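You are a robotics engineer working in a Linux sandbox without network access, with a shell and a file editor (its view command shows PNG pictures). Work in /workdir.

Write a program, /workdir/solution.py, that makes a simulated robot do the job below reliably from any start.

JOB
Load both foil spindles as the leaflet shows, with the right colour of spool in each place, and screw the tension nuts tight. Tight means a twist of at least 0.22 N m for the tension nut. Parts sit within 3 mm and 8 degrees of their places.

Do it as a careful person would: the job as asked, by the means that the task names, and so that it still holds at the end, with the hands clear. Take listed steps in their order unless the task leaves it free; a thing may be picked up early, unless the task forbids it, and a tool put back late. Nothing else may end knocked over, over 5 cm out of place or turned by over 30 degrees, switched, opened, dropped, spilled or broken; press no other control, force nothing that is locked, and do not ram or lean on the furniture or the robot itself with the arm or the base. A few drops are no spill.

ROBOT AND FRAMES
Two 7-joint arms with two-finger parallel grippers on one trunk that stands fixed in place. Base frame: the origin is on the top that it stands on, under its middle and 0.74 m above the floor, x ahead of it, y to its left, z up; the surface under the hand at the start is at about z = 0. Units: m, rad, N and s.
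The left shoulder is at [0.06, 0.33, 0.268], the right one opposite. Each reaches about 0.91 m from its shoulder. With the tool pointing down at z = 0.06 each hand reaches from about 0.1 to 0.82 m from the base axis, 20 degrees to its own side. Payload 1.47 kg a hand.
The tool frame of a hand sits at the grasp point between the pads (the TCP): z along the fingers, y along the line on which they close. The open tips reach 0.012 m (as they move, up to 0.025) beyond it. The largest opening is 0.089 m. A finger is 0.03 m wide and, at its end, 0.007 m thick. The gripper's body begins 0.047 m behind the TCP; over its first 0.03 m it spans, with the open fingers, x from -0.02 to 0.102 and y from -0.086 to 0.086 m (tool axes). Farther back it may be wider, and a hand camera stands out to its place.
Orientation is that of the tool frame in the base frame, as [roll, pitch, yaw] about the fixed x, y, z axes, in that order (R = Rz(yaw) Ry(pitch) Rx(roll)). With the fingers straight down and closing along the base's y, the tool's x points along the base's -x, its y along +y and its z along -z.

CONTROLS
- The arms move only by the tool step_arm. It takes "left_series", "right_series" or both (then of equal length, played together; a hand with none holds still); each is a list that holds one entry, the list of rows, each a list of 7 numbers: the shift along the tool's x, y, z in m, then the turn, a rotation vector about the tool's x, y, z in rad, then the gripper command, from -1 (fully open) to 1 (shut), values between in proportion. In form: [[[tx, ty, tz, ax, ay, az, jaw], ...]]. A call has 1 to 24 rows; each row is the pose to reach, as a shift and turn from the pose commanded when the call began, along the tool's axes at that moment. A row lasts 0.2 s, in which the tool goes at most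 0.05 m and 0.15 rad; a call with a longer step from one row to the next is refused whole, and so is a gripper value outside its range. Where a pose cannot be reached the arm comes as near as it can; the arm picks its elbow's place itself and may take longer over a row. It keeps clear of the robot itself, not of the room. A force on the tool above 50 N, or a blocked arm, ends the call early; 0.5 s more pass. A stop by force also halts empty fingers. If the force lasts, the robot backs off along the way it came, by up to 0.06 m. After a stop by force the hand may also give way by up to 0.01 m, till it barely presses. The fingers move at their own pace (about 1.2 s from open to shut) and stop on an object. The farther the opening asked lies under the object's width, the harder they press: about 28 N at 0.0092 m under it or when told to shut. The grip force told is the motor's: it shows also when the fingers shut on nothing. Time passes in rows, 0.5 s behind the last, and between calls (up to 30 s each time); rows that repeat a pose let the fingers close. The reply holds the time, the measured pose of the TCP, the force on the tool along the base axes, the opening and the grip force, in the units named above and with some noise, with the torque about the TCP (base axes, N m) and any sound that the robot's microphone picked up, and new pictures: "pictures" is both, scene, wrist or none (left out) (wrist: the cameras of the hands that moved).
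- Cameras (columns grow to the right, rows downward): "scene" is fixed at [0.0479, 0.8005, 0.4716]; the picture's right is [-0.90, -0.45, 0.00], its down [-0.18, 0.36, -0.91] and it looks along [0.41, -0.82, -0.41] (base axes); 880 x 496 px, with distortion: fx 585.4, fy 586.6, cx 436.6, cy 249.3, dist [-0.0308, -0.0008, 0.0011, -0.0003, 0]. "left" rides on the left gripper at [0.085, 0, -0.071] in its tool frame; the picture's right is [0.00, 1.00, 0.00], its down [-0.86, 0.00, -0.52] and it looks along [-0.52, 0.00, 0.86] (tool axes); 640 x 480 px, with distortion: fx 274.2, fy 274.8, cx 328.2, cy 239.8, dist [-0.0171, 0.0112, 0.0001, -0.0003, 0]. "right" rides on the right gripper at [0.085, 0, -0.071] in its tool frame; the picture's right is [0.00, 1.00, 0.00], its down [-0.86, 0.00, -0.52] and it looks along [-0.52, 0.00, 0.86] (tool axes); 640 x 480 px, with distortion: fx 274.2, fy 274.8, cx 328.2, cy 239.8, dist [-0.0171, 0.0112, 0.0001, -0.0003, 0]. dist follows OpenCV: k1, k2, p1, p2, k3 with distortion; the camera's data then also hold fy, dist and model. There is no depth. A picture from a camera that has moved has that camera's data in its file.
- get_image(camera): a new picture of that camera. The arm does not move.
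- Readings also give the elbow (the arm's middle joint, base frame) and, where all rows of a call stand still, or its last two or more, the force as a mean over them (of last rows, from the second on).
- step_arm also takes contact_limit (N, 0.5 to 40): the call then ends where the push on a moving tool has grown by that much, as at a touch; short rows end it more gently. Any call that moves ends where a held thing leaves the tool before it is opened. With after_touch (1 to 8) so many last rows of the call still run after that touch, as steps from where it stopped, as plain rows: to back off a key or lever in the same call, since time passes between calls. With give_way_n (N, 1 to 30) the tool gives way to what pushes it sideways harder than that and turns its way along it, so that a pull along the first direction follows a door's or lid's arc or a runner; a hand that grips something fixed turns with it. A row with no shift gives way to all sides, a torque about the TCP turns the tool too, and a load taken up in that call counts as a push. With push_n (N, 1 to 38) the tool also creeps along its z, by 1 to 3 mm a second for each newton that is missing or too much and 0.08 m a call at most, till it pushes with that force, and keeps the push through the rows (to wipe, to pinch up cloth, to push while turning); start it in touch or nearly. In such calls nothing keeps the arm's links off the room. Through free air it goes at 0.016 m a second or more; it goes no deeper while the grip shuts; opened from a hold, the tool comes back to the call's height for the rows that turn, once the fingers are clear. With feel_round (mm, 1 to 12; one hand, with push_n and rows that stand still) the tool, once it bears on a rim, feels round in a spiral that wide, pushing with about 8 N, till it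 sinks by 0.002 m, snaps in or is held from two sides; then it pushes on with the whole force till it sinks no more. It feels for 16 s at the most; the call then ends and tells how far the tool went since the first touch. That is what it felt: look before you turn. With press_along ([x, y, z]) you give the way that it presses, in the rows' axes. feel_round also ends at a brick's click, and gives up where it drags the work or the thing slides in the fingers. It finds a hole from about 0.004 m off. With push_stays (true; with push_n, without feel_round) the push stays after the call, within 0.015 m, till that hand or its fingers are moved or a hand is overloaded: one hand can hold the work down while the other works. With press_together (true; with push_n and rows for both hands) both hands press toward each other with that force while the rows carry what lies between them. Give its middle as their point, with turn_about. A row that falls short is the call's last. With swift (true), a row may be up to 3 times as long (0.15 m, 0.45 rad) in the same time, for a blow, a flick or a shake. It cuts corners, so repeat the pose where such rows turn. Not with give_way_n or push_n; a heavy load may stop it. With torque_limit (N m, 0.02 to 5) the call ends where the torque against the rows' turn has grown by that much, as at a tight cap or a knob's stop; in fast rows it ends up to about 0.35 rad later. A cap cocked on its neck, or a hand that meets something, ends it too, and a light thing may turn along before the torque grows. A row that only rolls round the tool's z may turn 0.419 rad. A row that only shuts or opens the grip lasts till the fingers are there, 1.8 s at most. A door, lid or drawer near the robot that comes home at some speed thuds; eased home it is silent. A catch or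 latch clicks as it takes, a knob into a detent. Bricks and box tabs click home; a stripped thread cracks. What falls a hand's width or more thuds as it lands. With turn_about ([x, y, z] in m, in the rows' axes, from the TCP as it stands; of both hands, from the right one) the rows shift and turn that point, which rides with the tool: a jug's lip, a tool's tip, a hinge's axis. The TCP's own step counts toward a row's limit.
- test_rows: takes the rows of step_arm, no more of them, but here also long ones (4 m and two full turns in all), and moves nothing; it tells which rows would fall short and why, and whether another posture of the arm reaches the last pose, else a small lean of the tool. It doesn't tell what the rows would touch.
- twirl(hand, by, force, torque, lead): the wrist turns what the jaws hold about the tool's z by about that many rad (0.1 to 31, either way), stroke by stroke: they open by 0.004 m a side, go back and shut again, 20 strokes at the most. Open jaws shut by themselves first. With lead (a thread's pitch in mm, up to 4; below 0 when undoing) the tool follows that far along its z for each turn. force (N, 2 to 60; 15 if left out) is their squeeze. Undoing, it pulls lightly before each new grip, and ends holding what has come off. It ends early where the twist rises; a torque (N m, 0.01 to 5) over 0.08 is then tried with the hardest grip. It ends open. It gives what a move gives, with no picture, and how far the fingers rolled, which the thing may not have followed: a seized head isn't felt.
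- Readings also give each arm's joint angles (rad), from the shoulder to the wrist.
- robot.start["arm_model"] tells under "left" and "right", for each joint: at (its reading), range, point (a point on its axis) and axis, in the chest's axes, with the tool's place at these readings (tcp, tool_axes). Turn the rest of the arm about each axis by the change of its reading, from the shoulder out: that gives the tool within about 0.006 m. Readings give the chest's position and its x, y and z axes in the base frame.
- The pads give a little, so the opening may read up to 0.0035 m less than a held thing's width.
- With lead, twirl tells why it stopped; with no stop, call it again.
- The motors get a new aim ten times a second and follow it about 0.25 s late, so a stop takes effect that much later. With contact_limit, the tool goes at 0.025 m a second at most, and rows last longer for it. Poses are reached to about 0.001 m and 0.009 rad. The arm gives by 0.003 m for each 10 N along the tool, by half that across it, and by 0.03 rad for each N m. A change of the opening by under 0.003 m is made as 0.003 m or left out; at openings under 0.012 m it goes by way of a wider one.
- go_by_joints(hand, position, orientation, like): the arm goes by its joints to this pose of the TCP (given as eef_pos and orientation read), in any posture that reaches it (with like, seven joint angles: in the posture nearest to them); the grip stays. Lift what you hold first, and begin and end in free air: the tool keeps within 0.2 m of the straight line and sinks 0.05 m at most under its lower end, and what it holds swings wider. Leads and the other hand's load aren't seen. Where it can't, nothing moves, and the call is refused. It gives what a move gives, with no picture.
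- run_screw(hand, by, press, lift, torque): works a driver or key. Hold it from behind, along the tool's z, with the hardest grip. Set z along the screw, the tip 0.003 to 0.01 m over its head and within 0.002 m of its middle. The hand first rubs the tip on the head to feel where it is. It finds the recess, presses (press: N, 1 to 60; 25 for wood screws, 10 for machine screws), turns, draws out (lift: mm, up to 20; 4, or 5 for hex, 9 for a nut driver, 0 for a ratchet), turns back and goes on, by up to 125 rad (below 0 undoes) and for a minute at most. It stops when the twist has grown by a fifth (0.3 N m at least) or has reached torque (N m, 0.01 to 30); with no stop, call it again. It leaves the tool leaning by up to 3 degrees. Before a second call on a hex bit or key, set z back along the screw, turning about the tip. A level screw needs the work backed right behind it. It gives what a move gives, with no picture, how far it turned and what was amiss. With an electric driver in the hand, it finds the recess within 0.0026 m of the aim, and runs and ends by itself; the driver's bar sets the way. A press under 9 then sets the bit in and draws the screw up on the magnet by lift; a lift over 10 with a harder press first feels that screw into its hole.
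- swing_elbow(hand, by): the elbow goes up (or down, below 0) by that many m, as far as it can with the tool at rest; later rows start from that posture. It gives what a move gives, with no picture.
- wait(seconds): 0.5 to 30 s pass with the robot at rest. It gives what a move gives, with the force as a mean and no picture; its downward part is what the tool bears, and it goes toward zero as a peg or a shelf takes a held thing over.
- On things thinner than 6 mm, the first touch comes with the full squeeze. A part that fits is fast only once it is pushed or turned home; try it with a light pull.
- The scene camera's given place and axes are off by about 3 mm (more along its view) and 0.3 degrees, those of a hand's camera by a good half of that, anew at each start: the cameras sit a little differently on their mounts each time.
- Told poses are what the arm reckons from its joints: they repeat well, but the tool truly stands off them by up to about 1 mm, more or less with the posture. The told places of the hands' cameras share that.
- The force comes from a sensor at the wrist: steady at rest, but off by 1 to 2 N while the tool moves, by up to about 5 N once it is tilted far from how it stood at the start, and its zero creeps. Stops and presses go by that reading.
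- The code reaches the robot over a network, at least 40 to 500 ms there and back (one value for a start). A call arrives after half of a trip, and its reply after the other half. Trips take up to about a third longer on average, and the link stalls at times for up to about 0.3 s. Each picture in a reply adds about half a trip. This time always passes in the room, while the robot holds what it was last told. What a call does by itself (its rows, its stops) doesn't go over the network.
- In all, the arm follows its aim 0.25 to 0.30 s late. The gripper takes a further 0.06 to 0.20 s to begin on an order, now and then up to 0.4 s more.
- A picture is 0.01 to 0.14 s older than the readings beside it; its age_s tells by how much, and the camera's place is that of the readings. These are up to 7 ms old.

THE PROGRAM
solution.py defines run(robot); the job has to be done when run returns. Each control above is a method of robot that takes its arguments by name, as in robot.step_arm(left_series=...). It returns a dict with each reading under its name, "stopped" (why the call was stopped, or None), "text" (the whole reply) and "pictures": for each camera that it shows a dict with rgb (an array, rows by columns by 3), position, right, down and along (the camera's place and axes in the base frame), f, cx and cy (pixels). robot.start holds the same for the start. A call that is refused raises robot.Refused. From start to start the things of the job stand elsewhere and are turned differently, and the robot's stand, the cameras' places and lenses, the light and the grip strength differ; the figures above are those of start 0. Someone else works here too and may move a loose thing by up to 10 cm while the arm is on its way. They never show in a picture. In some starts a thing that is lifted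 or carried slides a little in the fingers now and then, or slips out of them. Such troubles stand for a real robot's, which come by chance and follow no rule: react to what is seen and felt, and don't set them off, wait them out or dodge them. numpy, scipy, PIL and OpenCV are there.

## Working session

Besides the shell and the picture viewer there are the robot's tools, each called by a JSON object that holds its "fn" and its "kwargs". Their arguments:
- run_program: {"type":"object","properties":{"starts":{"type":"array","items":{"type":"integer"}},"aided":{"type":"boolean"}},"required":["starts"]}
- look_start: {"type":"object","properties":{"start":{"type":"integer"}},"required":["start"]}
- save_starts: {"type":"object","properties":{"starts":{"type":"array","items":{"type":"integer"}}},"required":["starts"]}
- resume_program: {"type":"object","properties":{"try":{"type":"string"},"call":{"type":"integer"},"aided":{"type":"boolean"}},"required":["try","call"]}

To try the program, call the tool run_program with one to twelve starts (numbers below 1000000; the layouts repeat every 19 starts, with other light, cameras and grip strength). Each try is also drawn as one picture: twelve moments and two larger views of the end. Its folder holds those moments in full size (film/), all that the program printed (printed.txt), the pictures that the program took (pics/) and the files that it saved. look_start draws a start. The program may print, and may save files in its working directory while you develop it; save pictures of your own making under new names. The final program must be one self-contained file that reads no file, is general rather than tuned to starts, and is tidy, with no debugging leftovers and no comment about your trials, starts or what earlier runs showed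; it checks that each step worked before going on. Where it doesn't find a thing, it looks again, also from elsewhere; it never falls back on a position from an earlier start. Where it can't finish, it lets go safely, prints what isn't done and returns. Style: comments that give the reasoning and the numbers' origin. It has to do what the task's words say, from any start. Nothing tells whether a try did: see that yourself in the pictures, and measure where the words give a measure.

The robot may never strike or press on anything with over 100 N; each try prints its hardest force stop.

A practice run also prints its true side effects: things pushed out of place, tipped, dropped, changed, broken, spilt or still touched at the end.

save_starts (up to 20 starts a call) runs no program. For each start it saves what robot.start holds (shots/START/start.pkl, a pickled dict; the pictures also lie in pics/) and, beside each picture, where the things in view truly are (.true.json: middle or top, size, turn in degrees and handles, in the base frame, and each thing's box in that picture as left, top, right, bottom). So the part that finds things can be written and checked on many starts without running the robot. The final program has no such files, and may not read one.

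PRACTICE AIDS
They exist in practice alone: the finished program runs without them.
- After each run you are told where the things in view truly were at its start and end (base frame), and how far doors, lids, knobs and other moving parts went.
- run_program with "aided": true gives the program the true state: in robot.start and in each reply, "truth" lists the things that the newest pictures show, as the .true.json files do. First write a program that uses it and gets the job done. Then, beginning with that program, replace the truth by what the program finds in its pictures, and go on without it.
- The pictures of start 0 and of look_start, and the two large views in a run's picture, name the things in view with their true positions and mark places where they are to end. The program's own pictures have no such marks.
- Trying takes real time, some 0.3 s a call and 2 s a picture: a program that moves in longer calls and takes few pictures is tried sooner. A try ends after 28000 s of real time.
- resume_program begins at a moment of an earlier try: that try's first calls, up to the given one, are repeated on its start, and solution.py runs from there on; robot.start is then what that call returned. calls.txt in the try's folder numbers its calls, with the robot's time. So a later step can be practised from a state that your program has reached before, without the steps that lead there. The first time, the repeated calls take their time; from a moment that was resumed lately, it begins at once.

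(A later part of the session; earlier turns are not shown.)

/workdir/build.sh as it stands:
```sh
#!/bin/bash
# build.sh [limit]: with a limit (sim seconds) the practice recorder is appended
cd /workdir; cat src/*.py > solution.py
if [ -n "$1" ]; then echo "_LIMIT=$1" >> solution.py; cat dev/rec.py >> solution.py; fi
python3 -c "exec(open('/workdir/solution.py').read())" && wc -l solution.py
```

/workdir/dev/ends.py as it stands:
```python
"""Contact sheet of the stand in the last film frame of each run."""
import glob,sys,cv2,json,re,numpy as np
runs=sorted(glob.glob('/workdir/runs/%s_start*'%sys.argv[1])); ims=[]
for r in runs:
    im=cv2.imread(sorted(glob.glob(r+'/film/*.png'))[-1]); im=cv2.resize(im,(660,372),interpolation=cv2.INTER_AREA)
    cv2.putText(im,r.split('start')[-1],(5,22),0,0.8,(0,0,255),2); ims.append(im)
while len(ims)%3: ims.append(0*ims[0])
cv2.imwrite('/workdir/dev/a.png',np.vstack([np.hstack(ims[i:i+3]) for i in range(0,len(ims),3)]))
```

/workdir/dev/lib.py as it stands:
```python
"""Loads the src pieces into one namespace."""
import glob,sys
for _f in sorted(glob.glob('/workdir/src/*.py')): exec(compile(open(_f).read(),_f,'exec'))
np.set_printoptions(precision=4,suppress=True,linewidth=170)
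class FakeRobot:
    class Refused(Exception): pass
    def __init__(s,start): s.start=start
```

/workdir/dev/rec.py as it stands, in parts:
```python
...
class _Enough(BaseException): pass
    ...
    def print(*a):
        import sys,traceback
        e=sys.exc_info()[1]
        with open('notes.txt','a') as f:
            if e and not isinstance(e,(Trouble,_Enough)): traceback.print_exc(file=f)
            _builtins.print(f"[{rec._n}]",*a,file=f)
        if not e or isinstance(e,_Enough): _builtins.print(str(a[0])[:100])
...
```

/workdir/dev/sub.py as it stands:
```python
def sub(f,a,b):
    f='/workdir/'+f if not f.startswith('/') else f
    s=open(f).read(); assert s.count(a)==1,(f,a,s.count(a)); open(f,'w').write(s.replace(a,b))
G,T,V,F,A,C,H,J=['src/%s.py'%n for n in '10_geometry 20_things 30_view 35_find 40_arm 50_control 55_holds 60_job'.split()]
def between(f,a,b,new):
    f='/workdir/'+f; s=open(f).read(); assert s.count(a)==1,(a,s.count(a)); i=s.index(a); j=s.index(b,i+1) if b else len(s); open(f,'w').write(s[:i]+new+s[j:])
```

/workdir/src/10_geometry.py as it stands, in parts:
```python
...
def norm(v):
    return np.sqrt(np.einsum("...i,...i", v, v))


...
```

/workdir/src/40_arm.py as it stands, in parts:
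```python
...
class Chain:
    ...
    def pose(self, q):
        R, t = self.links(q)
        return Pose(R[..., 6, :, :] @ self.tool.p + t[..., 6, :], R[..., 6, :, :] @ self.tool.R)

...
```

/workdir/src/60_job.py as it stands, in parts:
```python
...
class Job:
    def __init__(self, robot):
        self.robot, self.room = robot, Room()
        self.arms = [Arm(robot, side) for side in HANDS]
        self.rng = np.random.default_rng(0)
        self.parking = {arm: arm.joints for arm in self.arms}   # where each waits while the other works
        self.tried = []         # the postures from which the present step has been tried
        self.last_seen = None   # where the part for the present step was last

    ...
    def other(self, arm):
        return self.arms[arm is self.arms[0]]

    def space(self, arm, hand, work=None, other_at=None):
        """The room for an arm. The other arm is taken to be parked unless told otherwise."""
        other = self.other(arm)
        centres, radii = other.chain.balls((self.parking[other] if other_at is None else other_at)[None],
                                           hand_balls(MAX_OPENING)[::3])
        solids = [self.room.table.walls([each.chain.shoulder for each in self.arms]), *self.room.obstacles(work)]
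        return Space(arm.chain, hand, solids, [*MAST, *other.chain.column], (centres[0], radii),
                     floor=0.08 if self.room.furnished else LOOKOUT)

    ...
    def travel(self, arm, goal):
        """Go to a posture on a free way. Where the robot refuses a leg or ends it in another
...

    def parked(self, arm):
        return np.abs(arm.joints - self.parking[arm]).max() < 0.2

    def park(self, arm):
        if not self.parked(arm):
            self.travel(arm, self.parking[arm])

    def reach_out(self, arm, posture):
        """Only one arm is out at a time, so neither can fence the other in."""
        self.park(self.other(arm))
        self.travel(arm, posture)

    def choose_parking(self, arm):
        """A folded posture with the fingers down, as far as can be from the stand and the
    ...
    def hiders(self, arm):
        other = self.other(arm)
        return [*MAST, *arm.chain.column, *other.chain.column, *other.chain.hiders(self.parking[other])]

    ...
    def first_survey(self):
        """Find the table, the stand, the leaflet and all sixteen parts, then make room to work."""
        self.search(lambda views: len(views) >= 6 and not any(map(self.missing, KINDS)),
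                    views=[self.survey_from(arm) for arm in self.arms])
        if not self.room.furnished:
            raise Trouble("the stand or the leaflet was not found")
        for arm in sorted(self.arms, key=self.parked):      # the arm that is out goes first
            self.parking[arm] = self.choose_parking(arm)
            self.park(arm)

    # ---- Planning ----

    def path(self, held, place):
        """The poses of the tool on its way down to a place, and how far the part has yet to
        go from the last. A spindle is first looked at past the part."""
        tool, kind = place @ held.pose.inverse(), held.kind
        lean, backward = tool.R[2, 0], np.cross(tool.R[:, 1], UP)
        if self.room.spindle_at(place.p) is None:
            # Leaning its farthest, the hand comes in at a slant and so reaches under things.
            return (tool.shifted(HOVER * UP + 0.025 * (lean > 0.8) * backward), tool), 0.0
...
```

```bash
cd /workdir/dev && python3 - <<'E'
from sub import *
between(J,"    def parked(self, arm):","    def reach_out",'''    def park(self, arm):
        if np.abs(arm.joints - self.waiting(arm)).max() > 0.2:
            self.travel(arm, self.waiting(arm))

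''')
sub(J,"        self.parking = {arm: arm.joints for arm in self.arms}   # where each waits while the other works\n","        self.parking = {}       # each arm's posture out of the way\n")
sub(J,'''    def space(self, arm, hand, work=None, other_at=None):
        """The room for an arm. The other arm is taken to be parked unless told otherwise."""
''','''    def waiting(self, arm):
        """Where an arm waits while the other moves. Until the room is known, it stays put."""
        return self.parking.get(arm, arm.joints)

    def space(self, arm, hand, work=None, other_at=None):
        """The room for an arm. The other arm is taken to be waiting unless told otherwise."""
''')
sub(J,"(self.parking[other] if other_at is None","(self.waiting(other) if other_at is None")
sub(J,"*other.chain.hiders(self.parking[other])]","*other.chain.hiders(self.waiting(other))]")
between(J,"        for arm in sorted(self.arms, key=self.parked):","\n    # ---- Planning",'''        # The arm that has come nearer to the other's shoulder goes first, to leave it room.
        for arm in sorted(self.arms, key=lambda arm: norm(arm.pose.p - self.other(arm).chain.shoulder)):
            self.travel(arm, self.choose_parking(arm))
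        self.parking = {arm: arm.joints for arm in self.arms}
''')
E
cd ..; ./build.sh; sed -n 55,215p src/60_job.py
```

```text
1961 solution.py
    `place` its pose in the room, and `posture` the arm's at the top."""
    cost: float
    arm: Arm
    held: Part
    place: Pose
    posture: np.ndarray


COST = attrgetter("cost")


class Job:
    def __init__(self, robot):
        self.robot, self.room = robot, Room()
        self.arms = [Arm(robot, side) for side in HANDS]
        self.rng = np.random.default_rng(0)
        self.parking = {}       # each arm's posture out of the way
        self.tried = []         # the postures from which the present step has been tried
        self.last_seen = None   # where the part for the present step was last

    # ---- Getting about ----

    def other(self, arm):
        return self.arms[arm is self.arms[0]]

    def waiting(self, arm):
        """Where an arm waits while the other moves. Until the room is known, it stays put."""
        return self.parking.get(arm, arm.joints)

    def space(self, arm, hand, work=None, other_at=None):
        """The room for an arm. The other arm is taken to be waiting unless told otherwise."""
        other = self.other(arm)
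        centres, radii = other.chain.balls((self.waiting(other) if other_at is None else other_at)[None],
                                           hand_balls(MAX_OPENING)[::3])
        solids = [self.room.table.walls([each.chain.shoulder for each in self.arms]), *self.room.obstacles(work)]
        return Space(arm.chain, hand, solids, [*MAST, *other.chain.column], (centres[0], radii),
                     floor=0.08 if self.room.furnished else LOOKOUT)

    def travel_space(self, arm, other_at=None):
        hand = hand_balls(arm.width)
        if arm.held:
            hand = np.r_[hand, [[*arm.held.pose.p, np.hypot(arm.held.kind.radius, arm.held.kind.height / 2)]]]
        return self.space(arm, hand, other_at=other_at)

    def travel(self, arm, goal):
        """Go to a posture on a free way. Where the robot refuses a leg or ends it in another
        posture, the rest is planned anew, in shorter legs."""
        longest = 2.5
        for _ in range(5):
            space = self.travel_space(arm, self.other(arm).joints)
            way = space.route(arm.joints, goal, self.rng)
            if way is None:
                raise Trouble(f"no free way for the {arm.side} arm")
            for q in [q for a, b in zip([arm.joints, *way], way) for q in space.legs(a, b, longest)]:
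                before = arm.joints
                went = arm.go(q)
                self.check_grip(arm)
                if went and arm.reply["stopped"]:
                    why = arm.reply["stopped"]
                    arm.go(before)
                    raise Trouble(why)
                if not went or np.abs(arm.joints - q).max() > 0.5:
                    longest = max(0.6 * np.abs(q - before).max(), 0.2)
                    break
            else:
                return
        raise Trouble(f"the {arm.side} arm did not reach its posture")

    def park(self, arm):
        if np.abs(arm.joints - self.waiting(arm)).max() > 0.2:
            self.travel(arm, self.waiting(arm))

    def reach_out(self, arm, posture):
        """Only one arm is out at a time, so neither can fence the other in."""
        self.park(self.other(arm))
        self.travel(arm, posture)

    def choose_parking(self, arm):
        """A folded posture with the fingers down, as far as can be from the stand and the
        other arm. It must crowd no wall, and should leave room for a hand over each spindle."""
        q = np.array([[q1, q2, 0, q4, 0, np.pi - q2 - q4, 0] for q1, q2, q4 in product(
            np.linspace(-1.6, 1.6, 17), (0, -0.3, -0.55, -0.8), np.linspace(1.3, 2.3, 5))])
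        space = self.space(arm, hand_balls(MAX_OPENING), other_at=np.zeros(7))
        (centres, radii), tools = arm.chain.balls(q, space.hand), arm.chain.pose(q).p
        aside = np.min([Rod(foot, foot + 0.5 * UP, 0).distance(centres) - radii
                        for foot in self.room.stand.out(Stand.FEET)], (0, 2))
        away = norm(tools - self.room.stand.p) + norm(tools - self.other(arm).chain.shoulder)
        return q[np.argmax(100 * np.minimum(space.clearance(q), 0.02) + 20 * np.minimum(aside, 0.13)
                           + away - 2 * norm(tools - arm.chain.shoulder) - 9 * (tools[:, 2] < 0.25))]

    # ---- Looking ----

    def hiders(self, arm):
        other = self.other(arm)
        return [*MAST, *arm.chain.column, *other.chain.column, *other.chain.hiders(self.waiting(other))]

    def look(self, arm):
        """A picture from the hand, which also tells how a held part sits in the fingers."""
        view, held = arm.view(self.hiders(arm)), arm.held
        if held:
            # Its depth and tilt are known best from where it stood, so the picture only
            # corrects what lies across the line of sight, unless it fits clearly better
            # with the part slid along the pads or turned between them.
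            pose, (x, y, z) = arm.pose @ held.pose, arm.pose.R.T
            across = unit(np.cross(y, pose.p - view.camera.p))
            match = fit(view, held.kind, pose, freedom([0.002 * across, 0.0007 * y]))
            for slide, swing in ((0.004, 0.07), (0.012, 0.35)):
                slid = fit(view, held.kind, pose, freedom([slide * x, 0.0007 * y, slide * z], [swing * y]))
                match = slid if slid.score > match.score + 0.1 else match
            if match.score > PRESENT:
                held.pose = arm.pose.inverse() @ match.pose
            view.hiders.append(Part(held.kind, arm.pose @ held.pose).solid)
        return view

    def survey_from(self, arm):
        view = self.look(arm)
        self.room.survey(view)
        self.room.watch(view)
        return view

    def lookouts(self, arm, places, worth):
        """Postures high over the table, each with the worth of what its camera would show."""
        space, shoulder = self.travel_space(arm), arm.chain.shoulder
        for _ in range(50):
            spot = shoulder + self.rng.uniform(0.2, 0.62) * level(self.rng.uniform(-np.pi, np.pi))
            tool = Pose(np.r_[spot[:2], LOOKOUT], tool_axes(self.rng.choice(HEADINGS), self.rng.uniform(0, 0.7)))
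            q = arm.chain.postures(tool)
            if len(q):
                effort = arm.chain.awkwardness(q) + 0.4 * np.abs(q - arm.joints).max(1)
                q = q[effort.argmin()]
                if space.clearance(q[None])[0] > 0.012:
                    view = View(self.robot.start["pictures"][arm.side], tool @ arm.mount,
                                Fingers.hiders(tool, arm.width) + self.hiders(arm))
                    yield worth[self.shown(view, places)].sum() / (3 + effort.min()), arm, q

    def shown(self, view, places):
        return view.shows(places, self.room.leaflet()) & (norm(places - view.camera.p) < SIGHT - 0.04)

    def search(self, done, near=None, views=()):
        """Look from ever new places until `done`. Each is chosen to show as much as it can of
        what has been seen least, above all near a given point."""
        views = list(views)
        for _ in range(12):
            if done(views):
                return
            places = self.room.table.places(0.03, beyond=0.03).reshape(-1, 3)
            worth = 0.25 ** sum((self.shown(view, places) for view in views), np.zeros(len(places)))
            if near is not None:
                worth *= np.exp(-norm((places - near)[:, :2]) / 0.2)
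            choices = [choice for arm in self.arms for choice in self.lookouts(arm, places, worth)]
            for _, arm, q in sorted(choices, key=lambda choice: -choice[0])[:4]:
                if self.travel_space(arm).route(arm.joints, q, self.rng):
                    self.reach_out(arm, q)
                    views.append(self.survey_from(arm))
                    break

    def missing(self, kind):
        """Whether fewer parts of this kind are known than the leaflet calls for."""
        known = [part.kind for parts in (self.room.loose, *self.room.stacks) for part in parts]
        return known.count(kind) < [seat.kind for seat in seats()].count(kind)
```

```bash
cd /workdir/dev && timeout 300 python3 dry.py 31 2>&1 | head; python3 -c "print(19*33311+12)"
```

```text
== 31 12
..... Both spindles are loaded and tight.
rrlllrrrlllllll N2.2r N2.2 | cpu 18 sim 601 calls 286
632921
```

{"fn": "run_program", "kwargs": {"starts": [183799,632921,683832,352430,816683,479575,115901,83450,90390,348118,273898,586345]}}

```text
start 183799: the program ran to its end; ended at 724 s after 347 calls; force stops 0; side effects: none; picture: runs/030_start183799/film.png
truly, at the start (base frame, m): 
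truly, at the end (base frame, m): spindle stand middle [0.484, 0.05, 0.085], turned -161.0 degrees; brake disc middle [0.542, 0.071, 0.021], turned 31.0 degrees; end cone middle [0.542, 0.071, 0.037], turned 92.0 degrees; wide foil spool middle [0.543, 0.071, 0.061], turned 96.0 degrees; double cone middle [0.542, 0.07, 0.091], turned 131.0 degrees; narrow foil spool middle [0.542, 0.07, 0.111], turned -144.0 degrees; end cone middle [0.542, 0.07, 0.125], turned -106.0 degrees; tension spring middle [0.426, 0.03, 0.146], turned 118.0 degrees; brake disc middle [0.425, 0.029, 0.021], turned 135.0 degrees; end cone middle [0.425, 0.029, 0.037], turned 98.0 degrees; narrow foil spool middle [0.425, 0.029, 0.051], turned 19.0 degrees; double cone middle [0.425, 0.029, 0.071], turned 173.0 degrees; wide foil spool middle [0.426, 0.03, 0.101], turned 91.0 degrees; end cone middle [0.425, 0.03, 0.125], turned -111.0 degrees; tension spring middle [0.542, 0.07, 0.146], turned -143.0 degrees; tension nut middle [0.542, 0.071, 0.164], turned -16.0 degrees
putting the double cone on the right spindle: the double cone is not in the fingers
Both spindles are loaded and tight.

start 632921: the program ran to its end; ended at 788 s after 355 calls; force stops 0; side effects: none; picture: runs/030_start632921/film.png
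truly, at the start (base frame, m): 
truly, at the end (base frame, m): spindle stand middle [0.484, 0.05, 0.085], turned -161.0 degrees; brake disc middle [0.425, 0.03, 0.021], turned 76.0 degrees; end cone middle [0.542, 0.07, 0.037], turned 76.0 degrees; wide foil spool middle [0.542, 0.07, 0.061], turned 126.0 degrees; double cone middle [0.542, 0.07, 0.091], turned 116.0 degrees; narrow foil spool middle [0.542, 0.07, 0.111], turned 180.0 degrees; end cone middle [0.425, 0.029, 0.125], turned 163.0 degrees; tension spring middle [0.543, 0.07, 0.146], turned 28.0 degrees; brake disc middle [0.542, 0.07, 0.021], turned 106.0 degrees; end cone middle [0.425, 0.03, 0.037], turned 75.0 degrees; narrow foil spool middle [0.425, 0.03, 0.051], turned -9.0 degrees; double cone middle [0.425, 0.029, 0.071], turned 84.0 degrees; wide foil spool middle [0.425, 0.029, 0.101], turned 91.0 degrees; end cone middle [0.542, 0.07, 0.125], turned -67.0 degrees; tension spring middle [0.426, 0.029, 0.146], turned -160.0 degrees; tension nut middle [0.542, 0.07, 0.164], turned -104.0 degrees
putting the tension nut on the right spindle: the tension nut is no longer between the fingers
putting the tension nut on the right spindle: the tension nut is not as it was seen before
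Both spindles are loaded and tight.

start 683832: the program ran to its end; ended at 865 s after 384 calls; force stops 0; side effects: none; picture: runs/030_start683832/film.png
truly, at the start (base frame, m): spindle stand middle [0.167, -0.144, 0.085], turned 8.0 degrees; brake disc middle [0.426, -0.142, 0.005], turned -164.0 degrees; end cone middle [0.144, -0.028, 0.011], turned -146.0 degrees; wide foil spool middle [0.507, -0.286, 0.025], turned -103.0 degrees; double cone middle [0.122, 0.094, 0.017], turned -81.0 degrees; narrow foil spool middle [0.304, 0.197, 0.015], turned 174.0 degrees; end cone middle [0.212, 0.214, 0.011], turned -114.0 degrees; tension spring middle [0.478, -0.077, 0.01], turned 52.0 degrees; brake disc middle [0.335, -0.495, 0.005], turned 18.0 degrees; end cone middle [0.276, -0.323, 0.011], turned -10.0 degrees; narrow foil spool middle [0.376, -0.39, 0.015], turned -41.0 degrees; double cone middle [0.414, -0.271, 0.017], turned 119.0 degrees; wide foil spool middle [0.328, 0.102, 0.025], turned -176.0 degrees; tension spring middle [0.518, -0.154, 0.01], turned 169.0 degrees; tension nut middle [0.285, 0.299, 0.008], turned 40.0 degrees; tension nut middle [0.255, -0.454, 0.008], turned -98.0 degrees
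truly, at the end (base frame, m): spindle stand middle [0.167, -0.144, 0.085], turned 8.0 degrees; wide foil spool middle [0.105, -0.152, 0.061], turned -103.0 degrees; narrow foil spool middle [0.106, -0.152, 0.111], turned 159.0 degrees; end cone middle [0.229, -0.136, 0.125], turned -99.0 degrees; tension spring middle [0.229, -0.135, 0.146], turned 96.0 degrees; narrow foil spool middle [0.229, -0.136, 0.051], turned 3.0 degrees; wide foil spool middle [0.228, -0.135, 0.101], turned 154.0 degrees; end cone middle [0.106, -0.152, 0.125], turned -36.0 degrees; tension spring middle [0.106, -0.152, 0.146], turned -101.0 degrees; tension nut middle [0.105, -0.152, 0.164], turned 99.0 degrees; tension nut middle [0.228, -0.135, 0.164], turned -66.0 degrees
putting the end cone on the right spindle: the end cone is no longer between the fingers
putting the end cone on the right spindle: the end cone is not as it was seen before
putting the end cone on the right spindle: the end cone is no longer between the fingers
putting the double cone on the right spindle: the double cone is not as it was seen before
Both spindles are loaded and tight.

start 352430: the program ran to its end; ended at 725 s after 352 calls; force stops 0; side effects: none; picture: runs/030_start352430/film.png
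truly, at the start (base frame, m): 
truly, at the end (base frame, m): spindle stand middle [0.436, 0.074, 0.085], turned -91.0 degrees; brake disc middle [0.434, 0.012, 0.021], turned 150.0 degrees; end cone middle [0.435, 0.012, 0.037], turned -35.0 degrees; wide foil spool middle [0.438, 0.136, 0.061], turned 152.0 degrees; double cone middle [0.435, 0.012, 0.071], turned 171.0 degrees; narrow foil spool middle [0.437, 0.136, 0.111], turned -62.0 degrees; end cone middle [0.435, 0.012, 0.125], turned 167.0 degrees; tension spring middle [0.437, 0.136, 0.146], turned 130.0 degrees; brake disc middle [0.438, 0.136, 0.021], turned 29.0 degrees; end cone middle [0.438, 0.136, 0.037], turned 59.0 degrees; narrow foil spool middle [0.435, 0.012, 0.051], turned -72.0 degrees; double cone middle [0.438, 0.136, 0.091], turned -36.0 degrees; wide foil spool middle [0.435, 0.012, 0.101], turned 74.0 degrees; end cone middle [0.437, 0.136, 0.125], turned -32.0 degrees; tension spring middle [0.434, 0.012, 0.146], turned 68.0 degrees; tension nut middle [0.435, 0.012, 0.164], turned -137.0 degrees
putting the blue spool on the right spindle: the blue spool is not to be seen in its place
Both spindles are loaded and tight.

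start 816683: the program ran to its end; ended at 854 s after 373 calls; force stops 0; side effects: none; picture: runs/030_start816683/film.png
truly, at the start (base frame, m): spindle stand middle [0.518, -0.147, 0.085], turned 92.0 degrees; brake disc middle [0.325, -0.075, 0.005], turned -123.0 degrees; end cone middle [0.263, 0.056, 0.011], turned -61.0 degrees; wide foil spool middle [0.351, -0.26, 0.025], turned -73.0 degrees; double cone middle [0.31, 0.273, 0.017], turned 25.0 degrees; narrow foil spool middle [0.407, 0.161, 0.015], turned -72.0 degrees; end cone middle [0.223, 0.134, 0.011], turned -95.0 degrees; tension spring middle [0.421, -0.056, 0.01], turned 107.0 degrees; end cone middle [0.39, -0.546, 0.011], turned -59.0 degrees; narrow foil spool middle [0.415, -0.431, 0.015], turned 77.0 degrees; double cone middle [0.509, -0.336, 0.017], turned 73.0 degrees; wide foil spool middle [0.394, 0.057, 0.025], turned 44.0 degrees; tension spring middle [0.249, -0.14, 0.01], turned 0.0 degrees; tension nut middle [0.338, 0.194, 0.008], turned -93.0 degrees; spindle leaflet middle [0.584, 0.232, 0.133], turned -90.0 degrees
truly, at the end (base frame, m): spindle stand middle [0.517, -0.147, 0.085], turned 92.0 degrees; brake disc middle [0.519, -0.209, 0.021], turned 177.0 degrees; end cone middle [0.519, -0.209, 0.037], turned -153.0 degrees; wide foil spool middle [0.519, -0.208, 0.061], turned -43.0 degrees; double cone middle [0.519, -0.209, 0.091], turned -50.0 degrees; narrow foil spool middle [0.519, -0.209, 0.111], turned 2.0 degrees; end cone middle [0.515, -0.085, 0.125], turned -51.0 degrees; tension spring middle [0.515, -0.084, 0.146], turned 137.0 degrees; brake disc middle [0.515, -0.085, 0.021], turned -58.0 degrees; end cone middle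 [0.515, -0.085, 0.037], turned 14.0 degrees; narrow foil spool middle [0.515, -0.085, 0.051], turned 119.0 degrees; double cone middle [0.515, -0.084, 0.071], turned 28.0 degrees; wide foil spool middle [0.515, -0.085, 0.101], turned 58.0 degrees; end cone middle [0.52, -0.209, 0.125], turned 1.0 degrees; tension spring middle [0.52, -0.208, 0.146], turned 75.0 degrees; tension nut middle [0.519, -0.209, 0.164], turned 160.0 degrees
putting the end cone on the left spindle: the end cone is not in the fingers
putting the end cone on the right spindle: the end cone is not to be seen in its place
Both spindles are loaded and tight.

start 479575: the program ran to its end; ended at 723 s after 341 calls; force stops 0; side effects: none; picture: runs/030_start479575/film.png
truly, at the start (base frame, m): 
truly, at the end (base frame, m): spindle stand middle [0.328, -0.175, 0.085], turned 164.0 degrees; brake disc middle [0.388, -0.192, 0.021], turned 18.0 degrees; end cone middle [0.388, -0.192, 0.037], turned -165.0 degrees; wide foil spool middle [0.388, -0.192, 0.061], turned -109.0 degrees; double cone middle [0.269, -0.158, 0.071], turned 158.0 degrees; narrow foil spool middle [0.388, -0.193, 0.111], turned -62.0 degrees; end cone middle [0.388, -0.193, 0.125], turned -80.0 degrees; tension spring middle [0.269, -0.158, 0.146], turned 86.0 degrees; brake disc middle [0.269, -0.158, 0.021], turned 75.0 degrees; end cone middle [0.269, -0.158, 0.037], turned -165.0 degrees; narrow foil spool middle [0.269, -0.158, 0.051], turned 72.0 degrees; double cone middle [0.388, -0.192, 0.091], turned -120.0 degrees; wide foil spool middle [0.269, -0.158, 0.101], turned 142.0 degrees; end cone middle [0.269, -0.158, 0.125], turned -58.0 degrees; tension spring middle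 [0.388, -0.192, 0.146], turned -158.0 degrees; tension nut middle [0.388, -0.193, 0.164], turned -160.0 degrees
putting the tension nut on the left spindle: the tension nut is not in the fingers
Both spindles are loaded and tight.

start 115901: the program ran to its end; ended at 867 s after 386 calls; force stops 0; side effects: none; picture: runs/030_start115901/film.png
truly, at the start (base frame, m): spindle stand middle [0.219, 0.065, 0.085], turned -158.0 degrees; end cone middle [-0.02, 0.211, 0.011], turned 89.0 degrees; wide foil spool middle [0.263, -0.204, 0.025], turned 15.0 degrees; double cone middle [0.319, 0.402, 0.017], turned 122.0 degrees; narrow foil spool middle [0.231, 0.343, 0.015], turned 119.0 degrees; end cone middle [0.209, 0.266, 0.011], turned -97.0 degrees; tension spring middle [0.316, 0.331, 0.01], turned 169.0 degrees; brake disc middle [0.424, -0.017, 0.005], turned 24.0 degrees; end cone middle [0.172, -0.123, 0.011], turned -82.0 degrees; narrow foil spool middle [0.361, -0.25, 0.015], turned -59.0 degrees; double cone middle [0.022, -0.12, 0.017], turned -118.0 degrees; wide foil spool middle [0.28, 0.218, 0.025], turned -172.0 degrees; end cone middle [0.039, -0.233, 0.011], turned -84.0 degrees; tension spring middle [0.253, -0.106, 0.01], turned 0.0 degrees; tension nut middle [0.199, 0.2, 0.008], turned 179.0 degrees; tension nut middle [0.184, -0.239, 0.008], turned -24.0 degrees
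truly, at the end (base frame, m): spindle stand middle [0.219, 0.065, 0.085], turned -158.0 degrees; brake disc middle [0.161, 0.042, 0.021], turned -43.0 degrees; end cone middle [0.161, 0.042, 0.037], turned -166.0 degrees; wide foil spool middle [0.276, 0.088, 0.061], turned 0.0 degrees; double cone middle [0.276, 0.089, 0.091], turned 62.0 degrees; narrow foil spool middle [0.276, 0.088, 0.111], turned 104.0 degrees; end cone middle [0.277, 0.088, 0.125], turned -81.0 degrees; tension spring middle [0.161, 0.042, 0.146], turned 108.0 degrees; brake disc middle [0.277, 0.088, 0.021], turned 67.0 degrees; end cone middle [0.276, 0.088, 0.037], turned -50.0 degrees; narrow foil spool middle [0.161, 0.042, 0.051], turned -14.0 degrees; double cone middle [0.161, 0.042, 0.071], turned -44.0 degrees; wide foil spool middle [0.161, 0.042, 0.101], turned 128.0 degrees; end cone middle [0.161, 0.042, 0.125], turned -117.0 degrees; tension spring middle [0.277, 0.088, 0.146], turned 15.0 degrees; tension nut middle [0.161, 0.042, 0.164], turned 121.0 degrees
putting the double cone on the right spindle: no free way for the right arm
Both spindles are loaded and tight.

start 83450: the program ran to its end; ended at 762 s after 384 calls; force stops 0; side effects: none; picture: runs/030_start83450/film.png
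truly, at the start (base frame, m): spindle stand middle [0.444, -0.035, 0.085], turned -86.0 degrees; brake disc middle [0.36, 0.343, 0.005], turned -30.0 degrees; end cone middle [0.159, 0.043, 0.011], turned -55.0 degrees; wide foil spool middle [0.553, -0.209, 0.025], turned 108.0 degrees; double cone middle [0.291, 0.084, 0.017], turned -24.0 degrees; narrow foil spool middle [0.311, 0.211, 0.015], turned -163.0 degrees; end cone middle [0.217, 0.179, 0.011], turned -72.0 degrees; tension spring middle [0.415, 0.173, 0.01], turned 36.0 degrees; brake disc middle [0.325, 0.015, 0.005], turned -164.0 degrees; end cone middle [0.358, -0.284, 0.011], turned -9.0 degrees; narrow foil spool middle [0.429, -0.238, 0.015], turned -19.0 degrees; double cone middle [0.497, -0.325, 0.017], turned -152.0 degrees; wide foil spool middle [0.576, 0.052, 0.025], turned 17.0 degrees; end cone middle [0.241, -0.261, 0.011], turned -93.0 degrees; tension spring middle [0.203, -0.338, 0.01], turned -94.0 degrees; tension nut middle [0.257, 0.368, 0.008], turned 121.0 degrees
truly, at the end (base frame, m): spindle stand middle [0.444, -0.035, 0.085], turned -86.0 degrees; brake disc middle [0.447, -0.097, 0.021], turned 180.0 degrees; end cone middle [0.447, -0.097, 0.037], turned -105.0 degrees; wide foil spool middle [0.439, 0.027, 0.061], turned 153.0 degrees; double cone middle [0.447, -0.096, 0.071], turned -69.0 degrees; narrow foil spool middle [0.44, 0.027, 0.111], turned -144.0 degrees; end cone middle [0.447, -0.097, 0.125], turned -88.0 degrees; tension spring middle [0.448, -0.097, 0.146], turned 35.0 degrees; brake disc middle [0.439, 0.027, 0.021], turned -132.0 degrees; end cone middle [0.439, 0.027, 0.037], turned 34.0 degrees; narrow foil spool middle [0.447, -0.097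, 0.051], turned -3.0 degrees; double cone middle [0.44, 0.027, 0.091], turned -152.0 degrees; wide foil spool middle [0.447, -0.096, 0.101], turned 32.0 degrees; end cone middle [0.439, 0.027, 0.125], turned -107.0 degrees; tension spring middle [0.439, 0.027, 0.146], turned -124.0 degrees; tension nut middle [0.439, 0.027, 0.164], turned 37.0 degrees
putting the brake disc on the left spindle: the brake disc is not to be seen in its place
putting the tension nut on the left spindle: the tension nut is not in the fingers
putting the tension nut on the right spindle: the tension nut is not as it was seen before
putting the tension nut on the right spindle: the tension nut is not in the fingers
Both spindles are loaded and tight.

start 90390: the program ran to its end; ended at 876 s after 412 calls; force stops 0; side effects: none; picture: runs/030_start90390/film.png
truly, at the start (base frame, m): spindle stand middle [0.526, -0.144, 0.085], turned 71.0 degrees; brake disc middle [0.39, 0.317, 0.005], turned 65.0 degrees; end cone middle [0.367, -0.237, 0.011], turned -72.0 degrees; wide foil spool middle [0.276, -0.245, 0.025], turned 38.0 degrees; double cone middle [0.226, 0.158, 0.017], turned -74.0 degrees; narrow foil spool middle [0.362, 0.18, 0.015], turned -149.0 degrees; end cone middle [0.134, 0.233, 0.011], turned -115.0 degrees; tension spring middle [0.227, -0.028, 0.01], turned -49.0 degrees; brake disc middle [0.236, -0.318, 0.005], turned -1.0 degrees; end cone middle [0.348, -0.366, 0.011], turned -96.0 degrees; narrow foil spool middle [0.395, -0.463, 0.015], turned 80.0 degrees; double cone middle [0.109, -0.228, 0.017], turned 65.0 degrees; wide foil spool middle [0.342, 0.082, 0.025], turned 104.0 degrees; tension spring middle [0.092, -0.042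, 0.01], turned 108.0 degrees; tension nut middle [0.209, 0.036, 0.008], turned 94.0 degrees; tension nut middle [0.236, -0.492, 0.008], turned 5.0 degrees
truly, at the end (base frame, m): spindle stand middle [0.526, -0.143, 0.085], turned 71.0 degrees; brake disc middle [0.506, -0.202, 0.021], turned -31.0 degrees; end cone middle [0.546, -0.085, 0.037], turned 167.0 degrees; wide foil spool middle [0.506, -0.203, 0.061], turned -5.0 degrees; double cone middle [0.506, -0.202, 0.091], turned -164.0 degrees; narrow foil spool middle [0.506, -0.202, 0.111], turned -89.0 degrees; end cone middle [0.546, -0.084, 0.125], turned 94.0 degrees; tension spring middle [0.506, -0.202, 0.146], turned 10.0 degrees; brake disc middle [0.546, -0.085, 0.021], turned -166.0 degrees; end cone middle [0.506, -0.202, 0.037], turned -98.0 degrees; narrow foil spool middle [0.546, -0.085, 0.051], turned 140.0 degrees; double cone middle [0.546, -0.085, 0.071], turned 109.0 degrees; wide foil spool middle [0.547, -0.085, 0.101], turned 179.0 degrees; end cone middle [0.506, -0.202, 0.125], turned -35.0 degrees; tension spring middle [0.547, -0.084, 0.146], turned -74.0 degrees; tension nut middle [0.546, -0.085, 0.164], turned 68.0 degrees
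putting the end cone on the left spindle: the end cone is no longer between the fingers
putting the tension nut on the right spindle: the tension nut is not in the fingers
Both spindles are loaded and tight.

start 348118: the program ran to its end; ended at 744 s after 353 calls; force stops 0; side effects: none; picture: runs/030_start348118/film.png
truly, at the start (base frame, m): 
truly, at the end (base frame, m): spindle stand middle [0.442, -0.124, 0.085], turned -81.0 degrees; brake disc middle [0.452, -0.185, 0.021], turned -152.0 degrees; end cone middle [0.433, -0.062, 0.037], turned -138.0 degrees; wide foil spool middle [0.433, -0.062, 0.061], turned -132.0 degrees; double cone middle [0.433, -0.062, 0.091], turned -169.0 degrees; narrow foil spool middle [0.433, -0.062, 0.111], turned 178.0 degrees; end cone middle [0.433, -0.062, 0.125], turned -164.0 degrees; tension spring middle [0.452, -0.185, 0.146], turned -159.0 degrees; brake disc middle [0.432, -0.062, 0.021], turned 138.0 degrees; end cone middle [0.452, -0.185, 0.037], turned -131.0 degrees; narrow foil spool middle [0.452, -0.185, 0.051], turned -32.0 degrees; double cone middle [0.452, -0.185, 0.071], turned -48.0 degrees; wide foil spool middle [0.452, -0.184, 0.101], turned -7.0 degrees; end cone middle [0.452, -0.185, 0.125], turned -60.0 degrees; tension spring middle [0.433, -0.062, 0.146], turned -85.0 degrees; tension nut middle [0.452, -0.185, 0.164], turned -159.0 degrees
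Both spindles are loaded and tight.

start 273898: the program ran to its end; ended at 635 s after 323 calls; force stops 0; side effects: none; picture: runs/030_start273898/film.png
truly, at the start (base frame, m): 
truly, at the end (base frame, m): spindle stand middle [0.545, -0.148, 0.085], turned 18.0 degrees; brake disc middle [0.604, -0.129, 0.021], turned -60.0 degrees; end cone middle [0.487, -0.168, 0.037], turned 175.0 degrees; wide foil spool middle [0.487, -0.168, 0.061], turned -92.0 degrees; double cone middle [0.487, -0.167, 0.091], turned -45.0 degrees; narrow foil spool middle [0.487, -0.167, 0.111], turned -126.0 degrees; end cone middle [0.604, -0.129, 0.125], turned -139.0 degrees; tension spring middle [0.604, -0.129, 0.146], turned 178.0 degrees; brake disc middle [0.487, -0.168, 0.021], turned -45.0 degrees; end cone middle [0.604, -0.129, 0.037], turned 57.0 degrees; narrow foil spool middle [0.605, -0.129, 0.051], turned -81.0 degrees; double cone middle [0.605, -0.129, 0.071], turned 1.0 degrees; wide foil spool middle [0.604, -0.129, 0.101], turned 164.0 degrees; end cone middle [0.486, -0.168, 0.125], turned -22.0 degrees; tension spring middle [0.486, -0.168, 0.146], turned 90.0 degrees; tension nut middle [0.604, -0.129, 0.164], turned 139.0 degrees
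Both spindles are loaded and tight.

start 586345: the program ran to its end; ended at 713 s after 340 calls; force stops 0; side effects: none; picture: runs/030_start586345/film.png
truly, at the start (base frame, m): spindle stand middle [0.44, 0.099, 0.085], turned 166.0 degrees; brake disc middle [0.243, 0.242, 0.005], turned 143.0 degrees; end cone middle [0.227, 0.13, 0.011], turned -117.0 degrees; wide foil spool middle [0.459, -0.095, 0.025], turned 178.0 degrees; double cone middle [0.182, 0.381, 0.017], turned 78.0 degrees; narrow foil spool middle [0.36, 0.327, 0.015], turned -107.0 degrees; end cone middle [0.234, 0.463, 0.011], turned -119.0 degrees; tension spring middle [0.392, 0.451, 0.01], turned 169.0 degrees; brake disc middle [0.225, -0.25, 0.005], turned 136.0 degrees; end cone middle [0.211, 0.056, 0.011], turned -176.0 degrees; narrow foil spool middle [0.565, -0.119, 0.015], turned 89.0 degrees; wide foil spool middle [0.349, 0.238, 0.025], turned 146.0 degrees; tension spring middle [0.412, -0.038, 0.01], turned -8.0 degrees; tension nut middle [0.304, 0.462, 0.008], turned -156.0 degrees; tension nut middle [0.335, -0.099, 0.008], turned 135.0 degrees; spindle leaflet middle [0.538, 0.46, 0.133], turned -91.0 degrees
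truly, at the end (base frame, m): spindle stand middle [0.44, 0.1, 0.085], turned 166.0 degrees; brake disc middle [0.38, 0.114, 0.021], turned 150.0 degrees; end cone middle [0.38, 0.114, 0.037], turned -101.0 degrees; wide foil spool middle [0.501, 0.085, 0.061], turned -122.0 degrees; double cone middle [0.5, 0.085, 0.091], turned 78.0 degrees; narrow foil spool middle [0.5, 0.085, 0.111], turned -137.0 degrees; end cone middle [0.501, 0.085, 0.125], turned -150.0 degrees; tension spring middle [0.38, 0.114, 0.146], turned 125.0 degrees; brake disc middle [0.5, 0.085, 0.021], turned -163.0 degrees; end cone middle [0.5, 0.085, 0.037], turned -119.0 degrees; narrow foil spool middle [0.38, 0.114, 0.051], turned 44.0 degrees; double cone middle [0.38, 0.114, 0.071], turned 112.0 degrees; wide foil spool middle [0.38, 0.114, 0.101], turned 131.0 degrees; end cone middle [0.38, 0.114, 0.125], turned -41.0 degrees; tension spring middle [0.5, 0.086, 0.146], turned 52.0 degrees; tension nut middle [0.5, 0.085, 0.164], turned 131.0 degrees
Both spindles are loaded and tight.
```

```bash
cd /workdir && cp solution.py dev/solution_v030.py && python3 dev/ends.py 030
```

```text
(no output)
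```

View /workdir/dev/a.png

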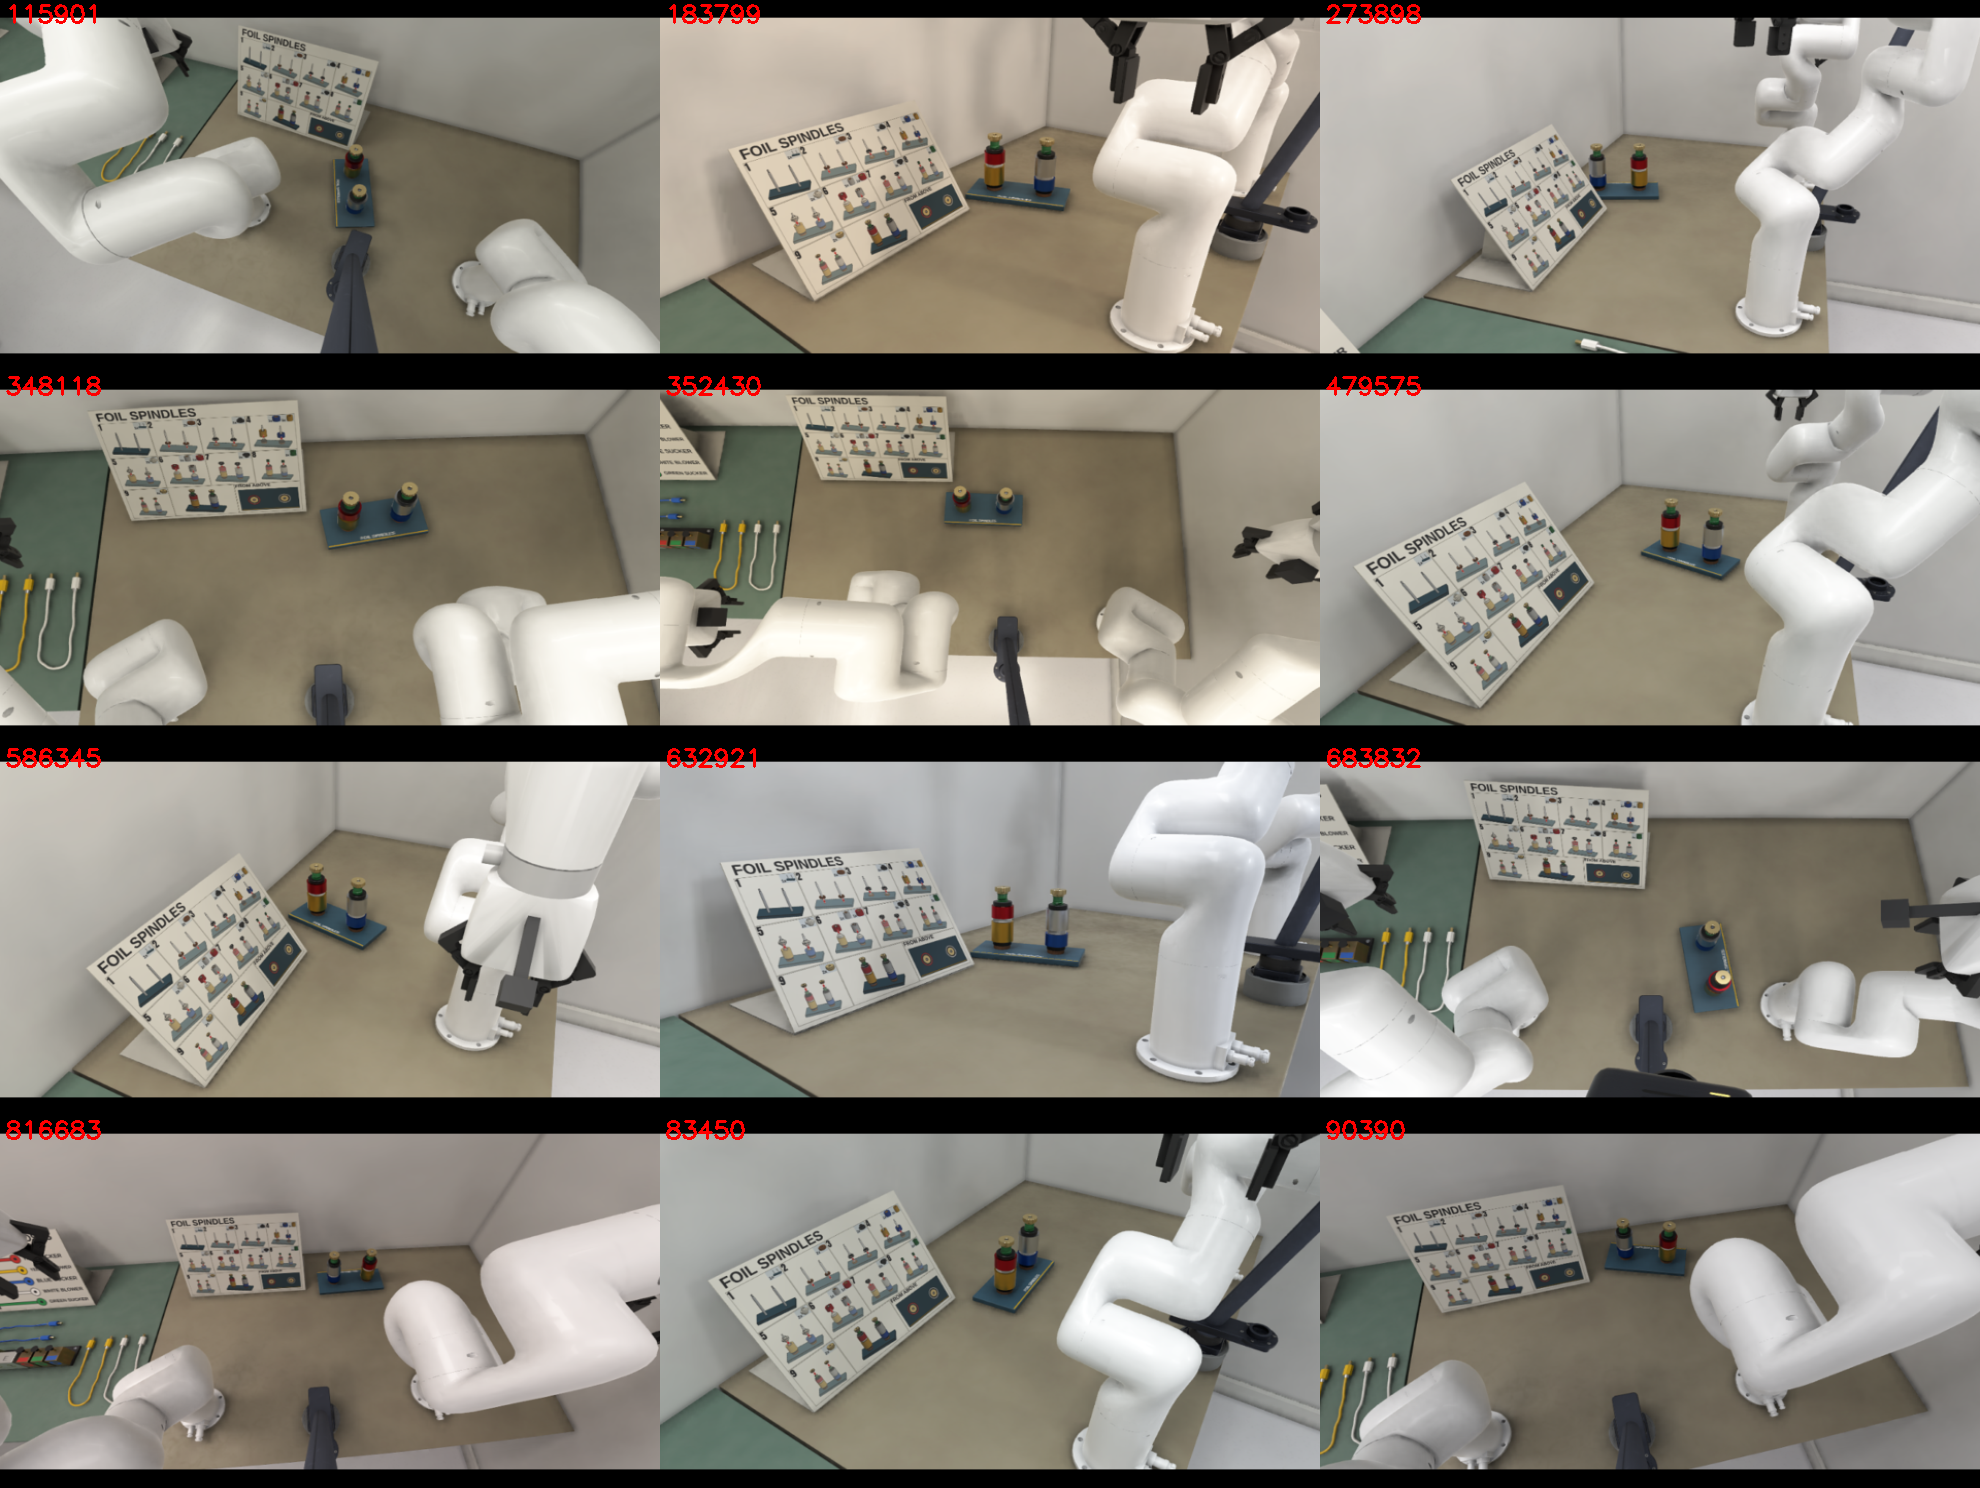

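```bash
python3 - <<'E'
import random
random.seed(771)
print([random.randrange(1000,52000)*19+l for l in (17,9,16,4,11,8,10,14,1,3,10,7)])
E
```

```text
[486341, 210168, 237725, 598238, 494391, 112146, 397699, 395746, 731615, 198952, 698640, 461593]
```

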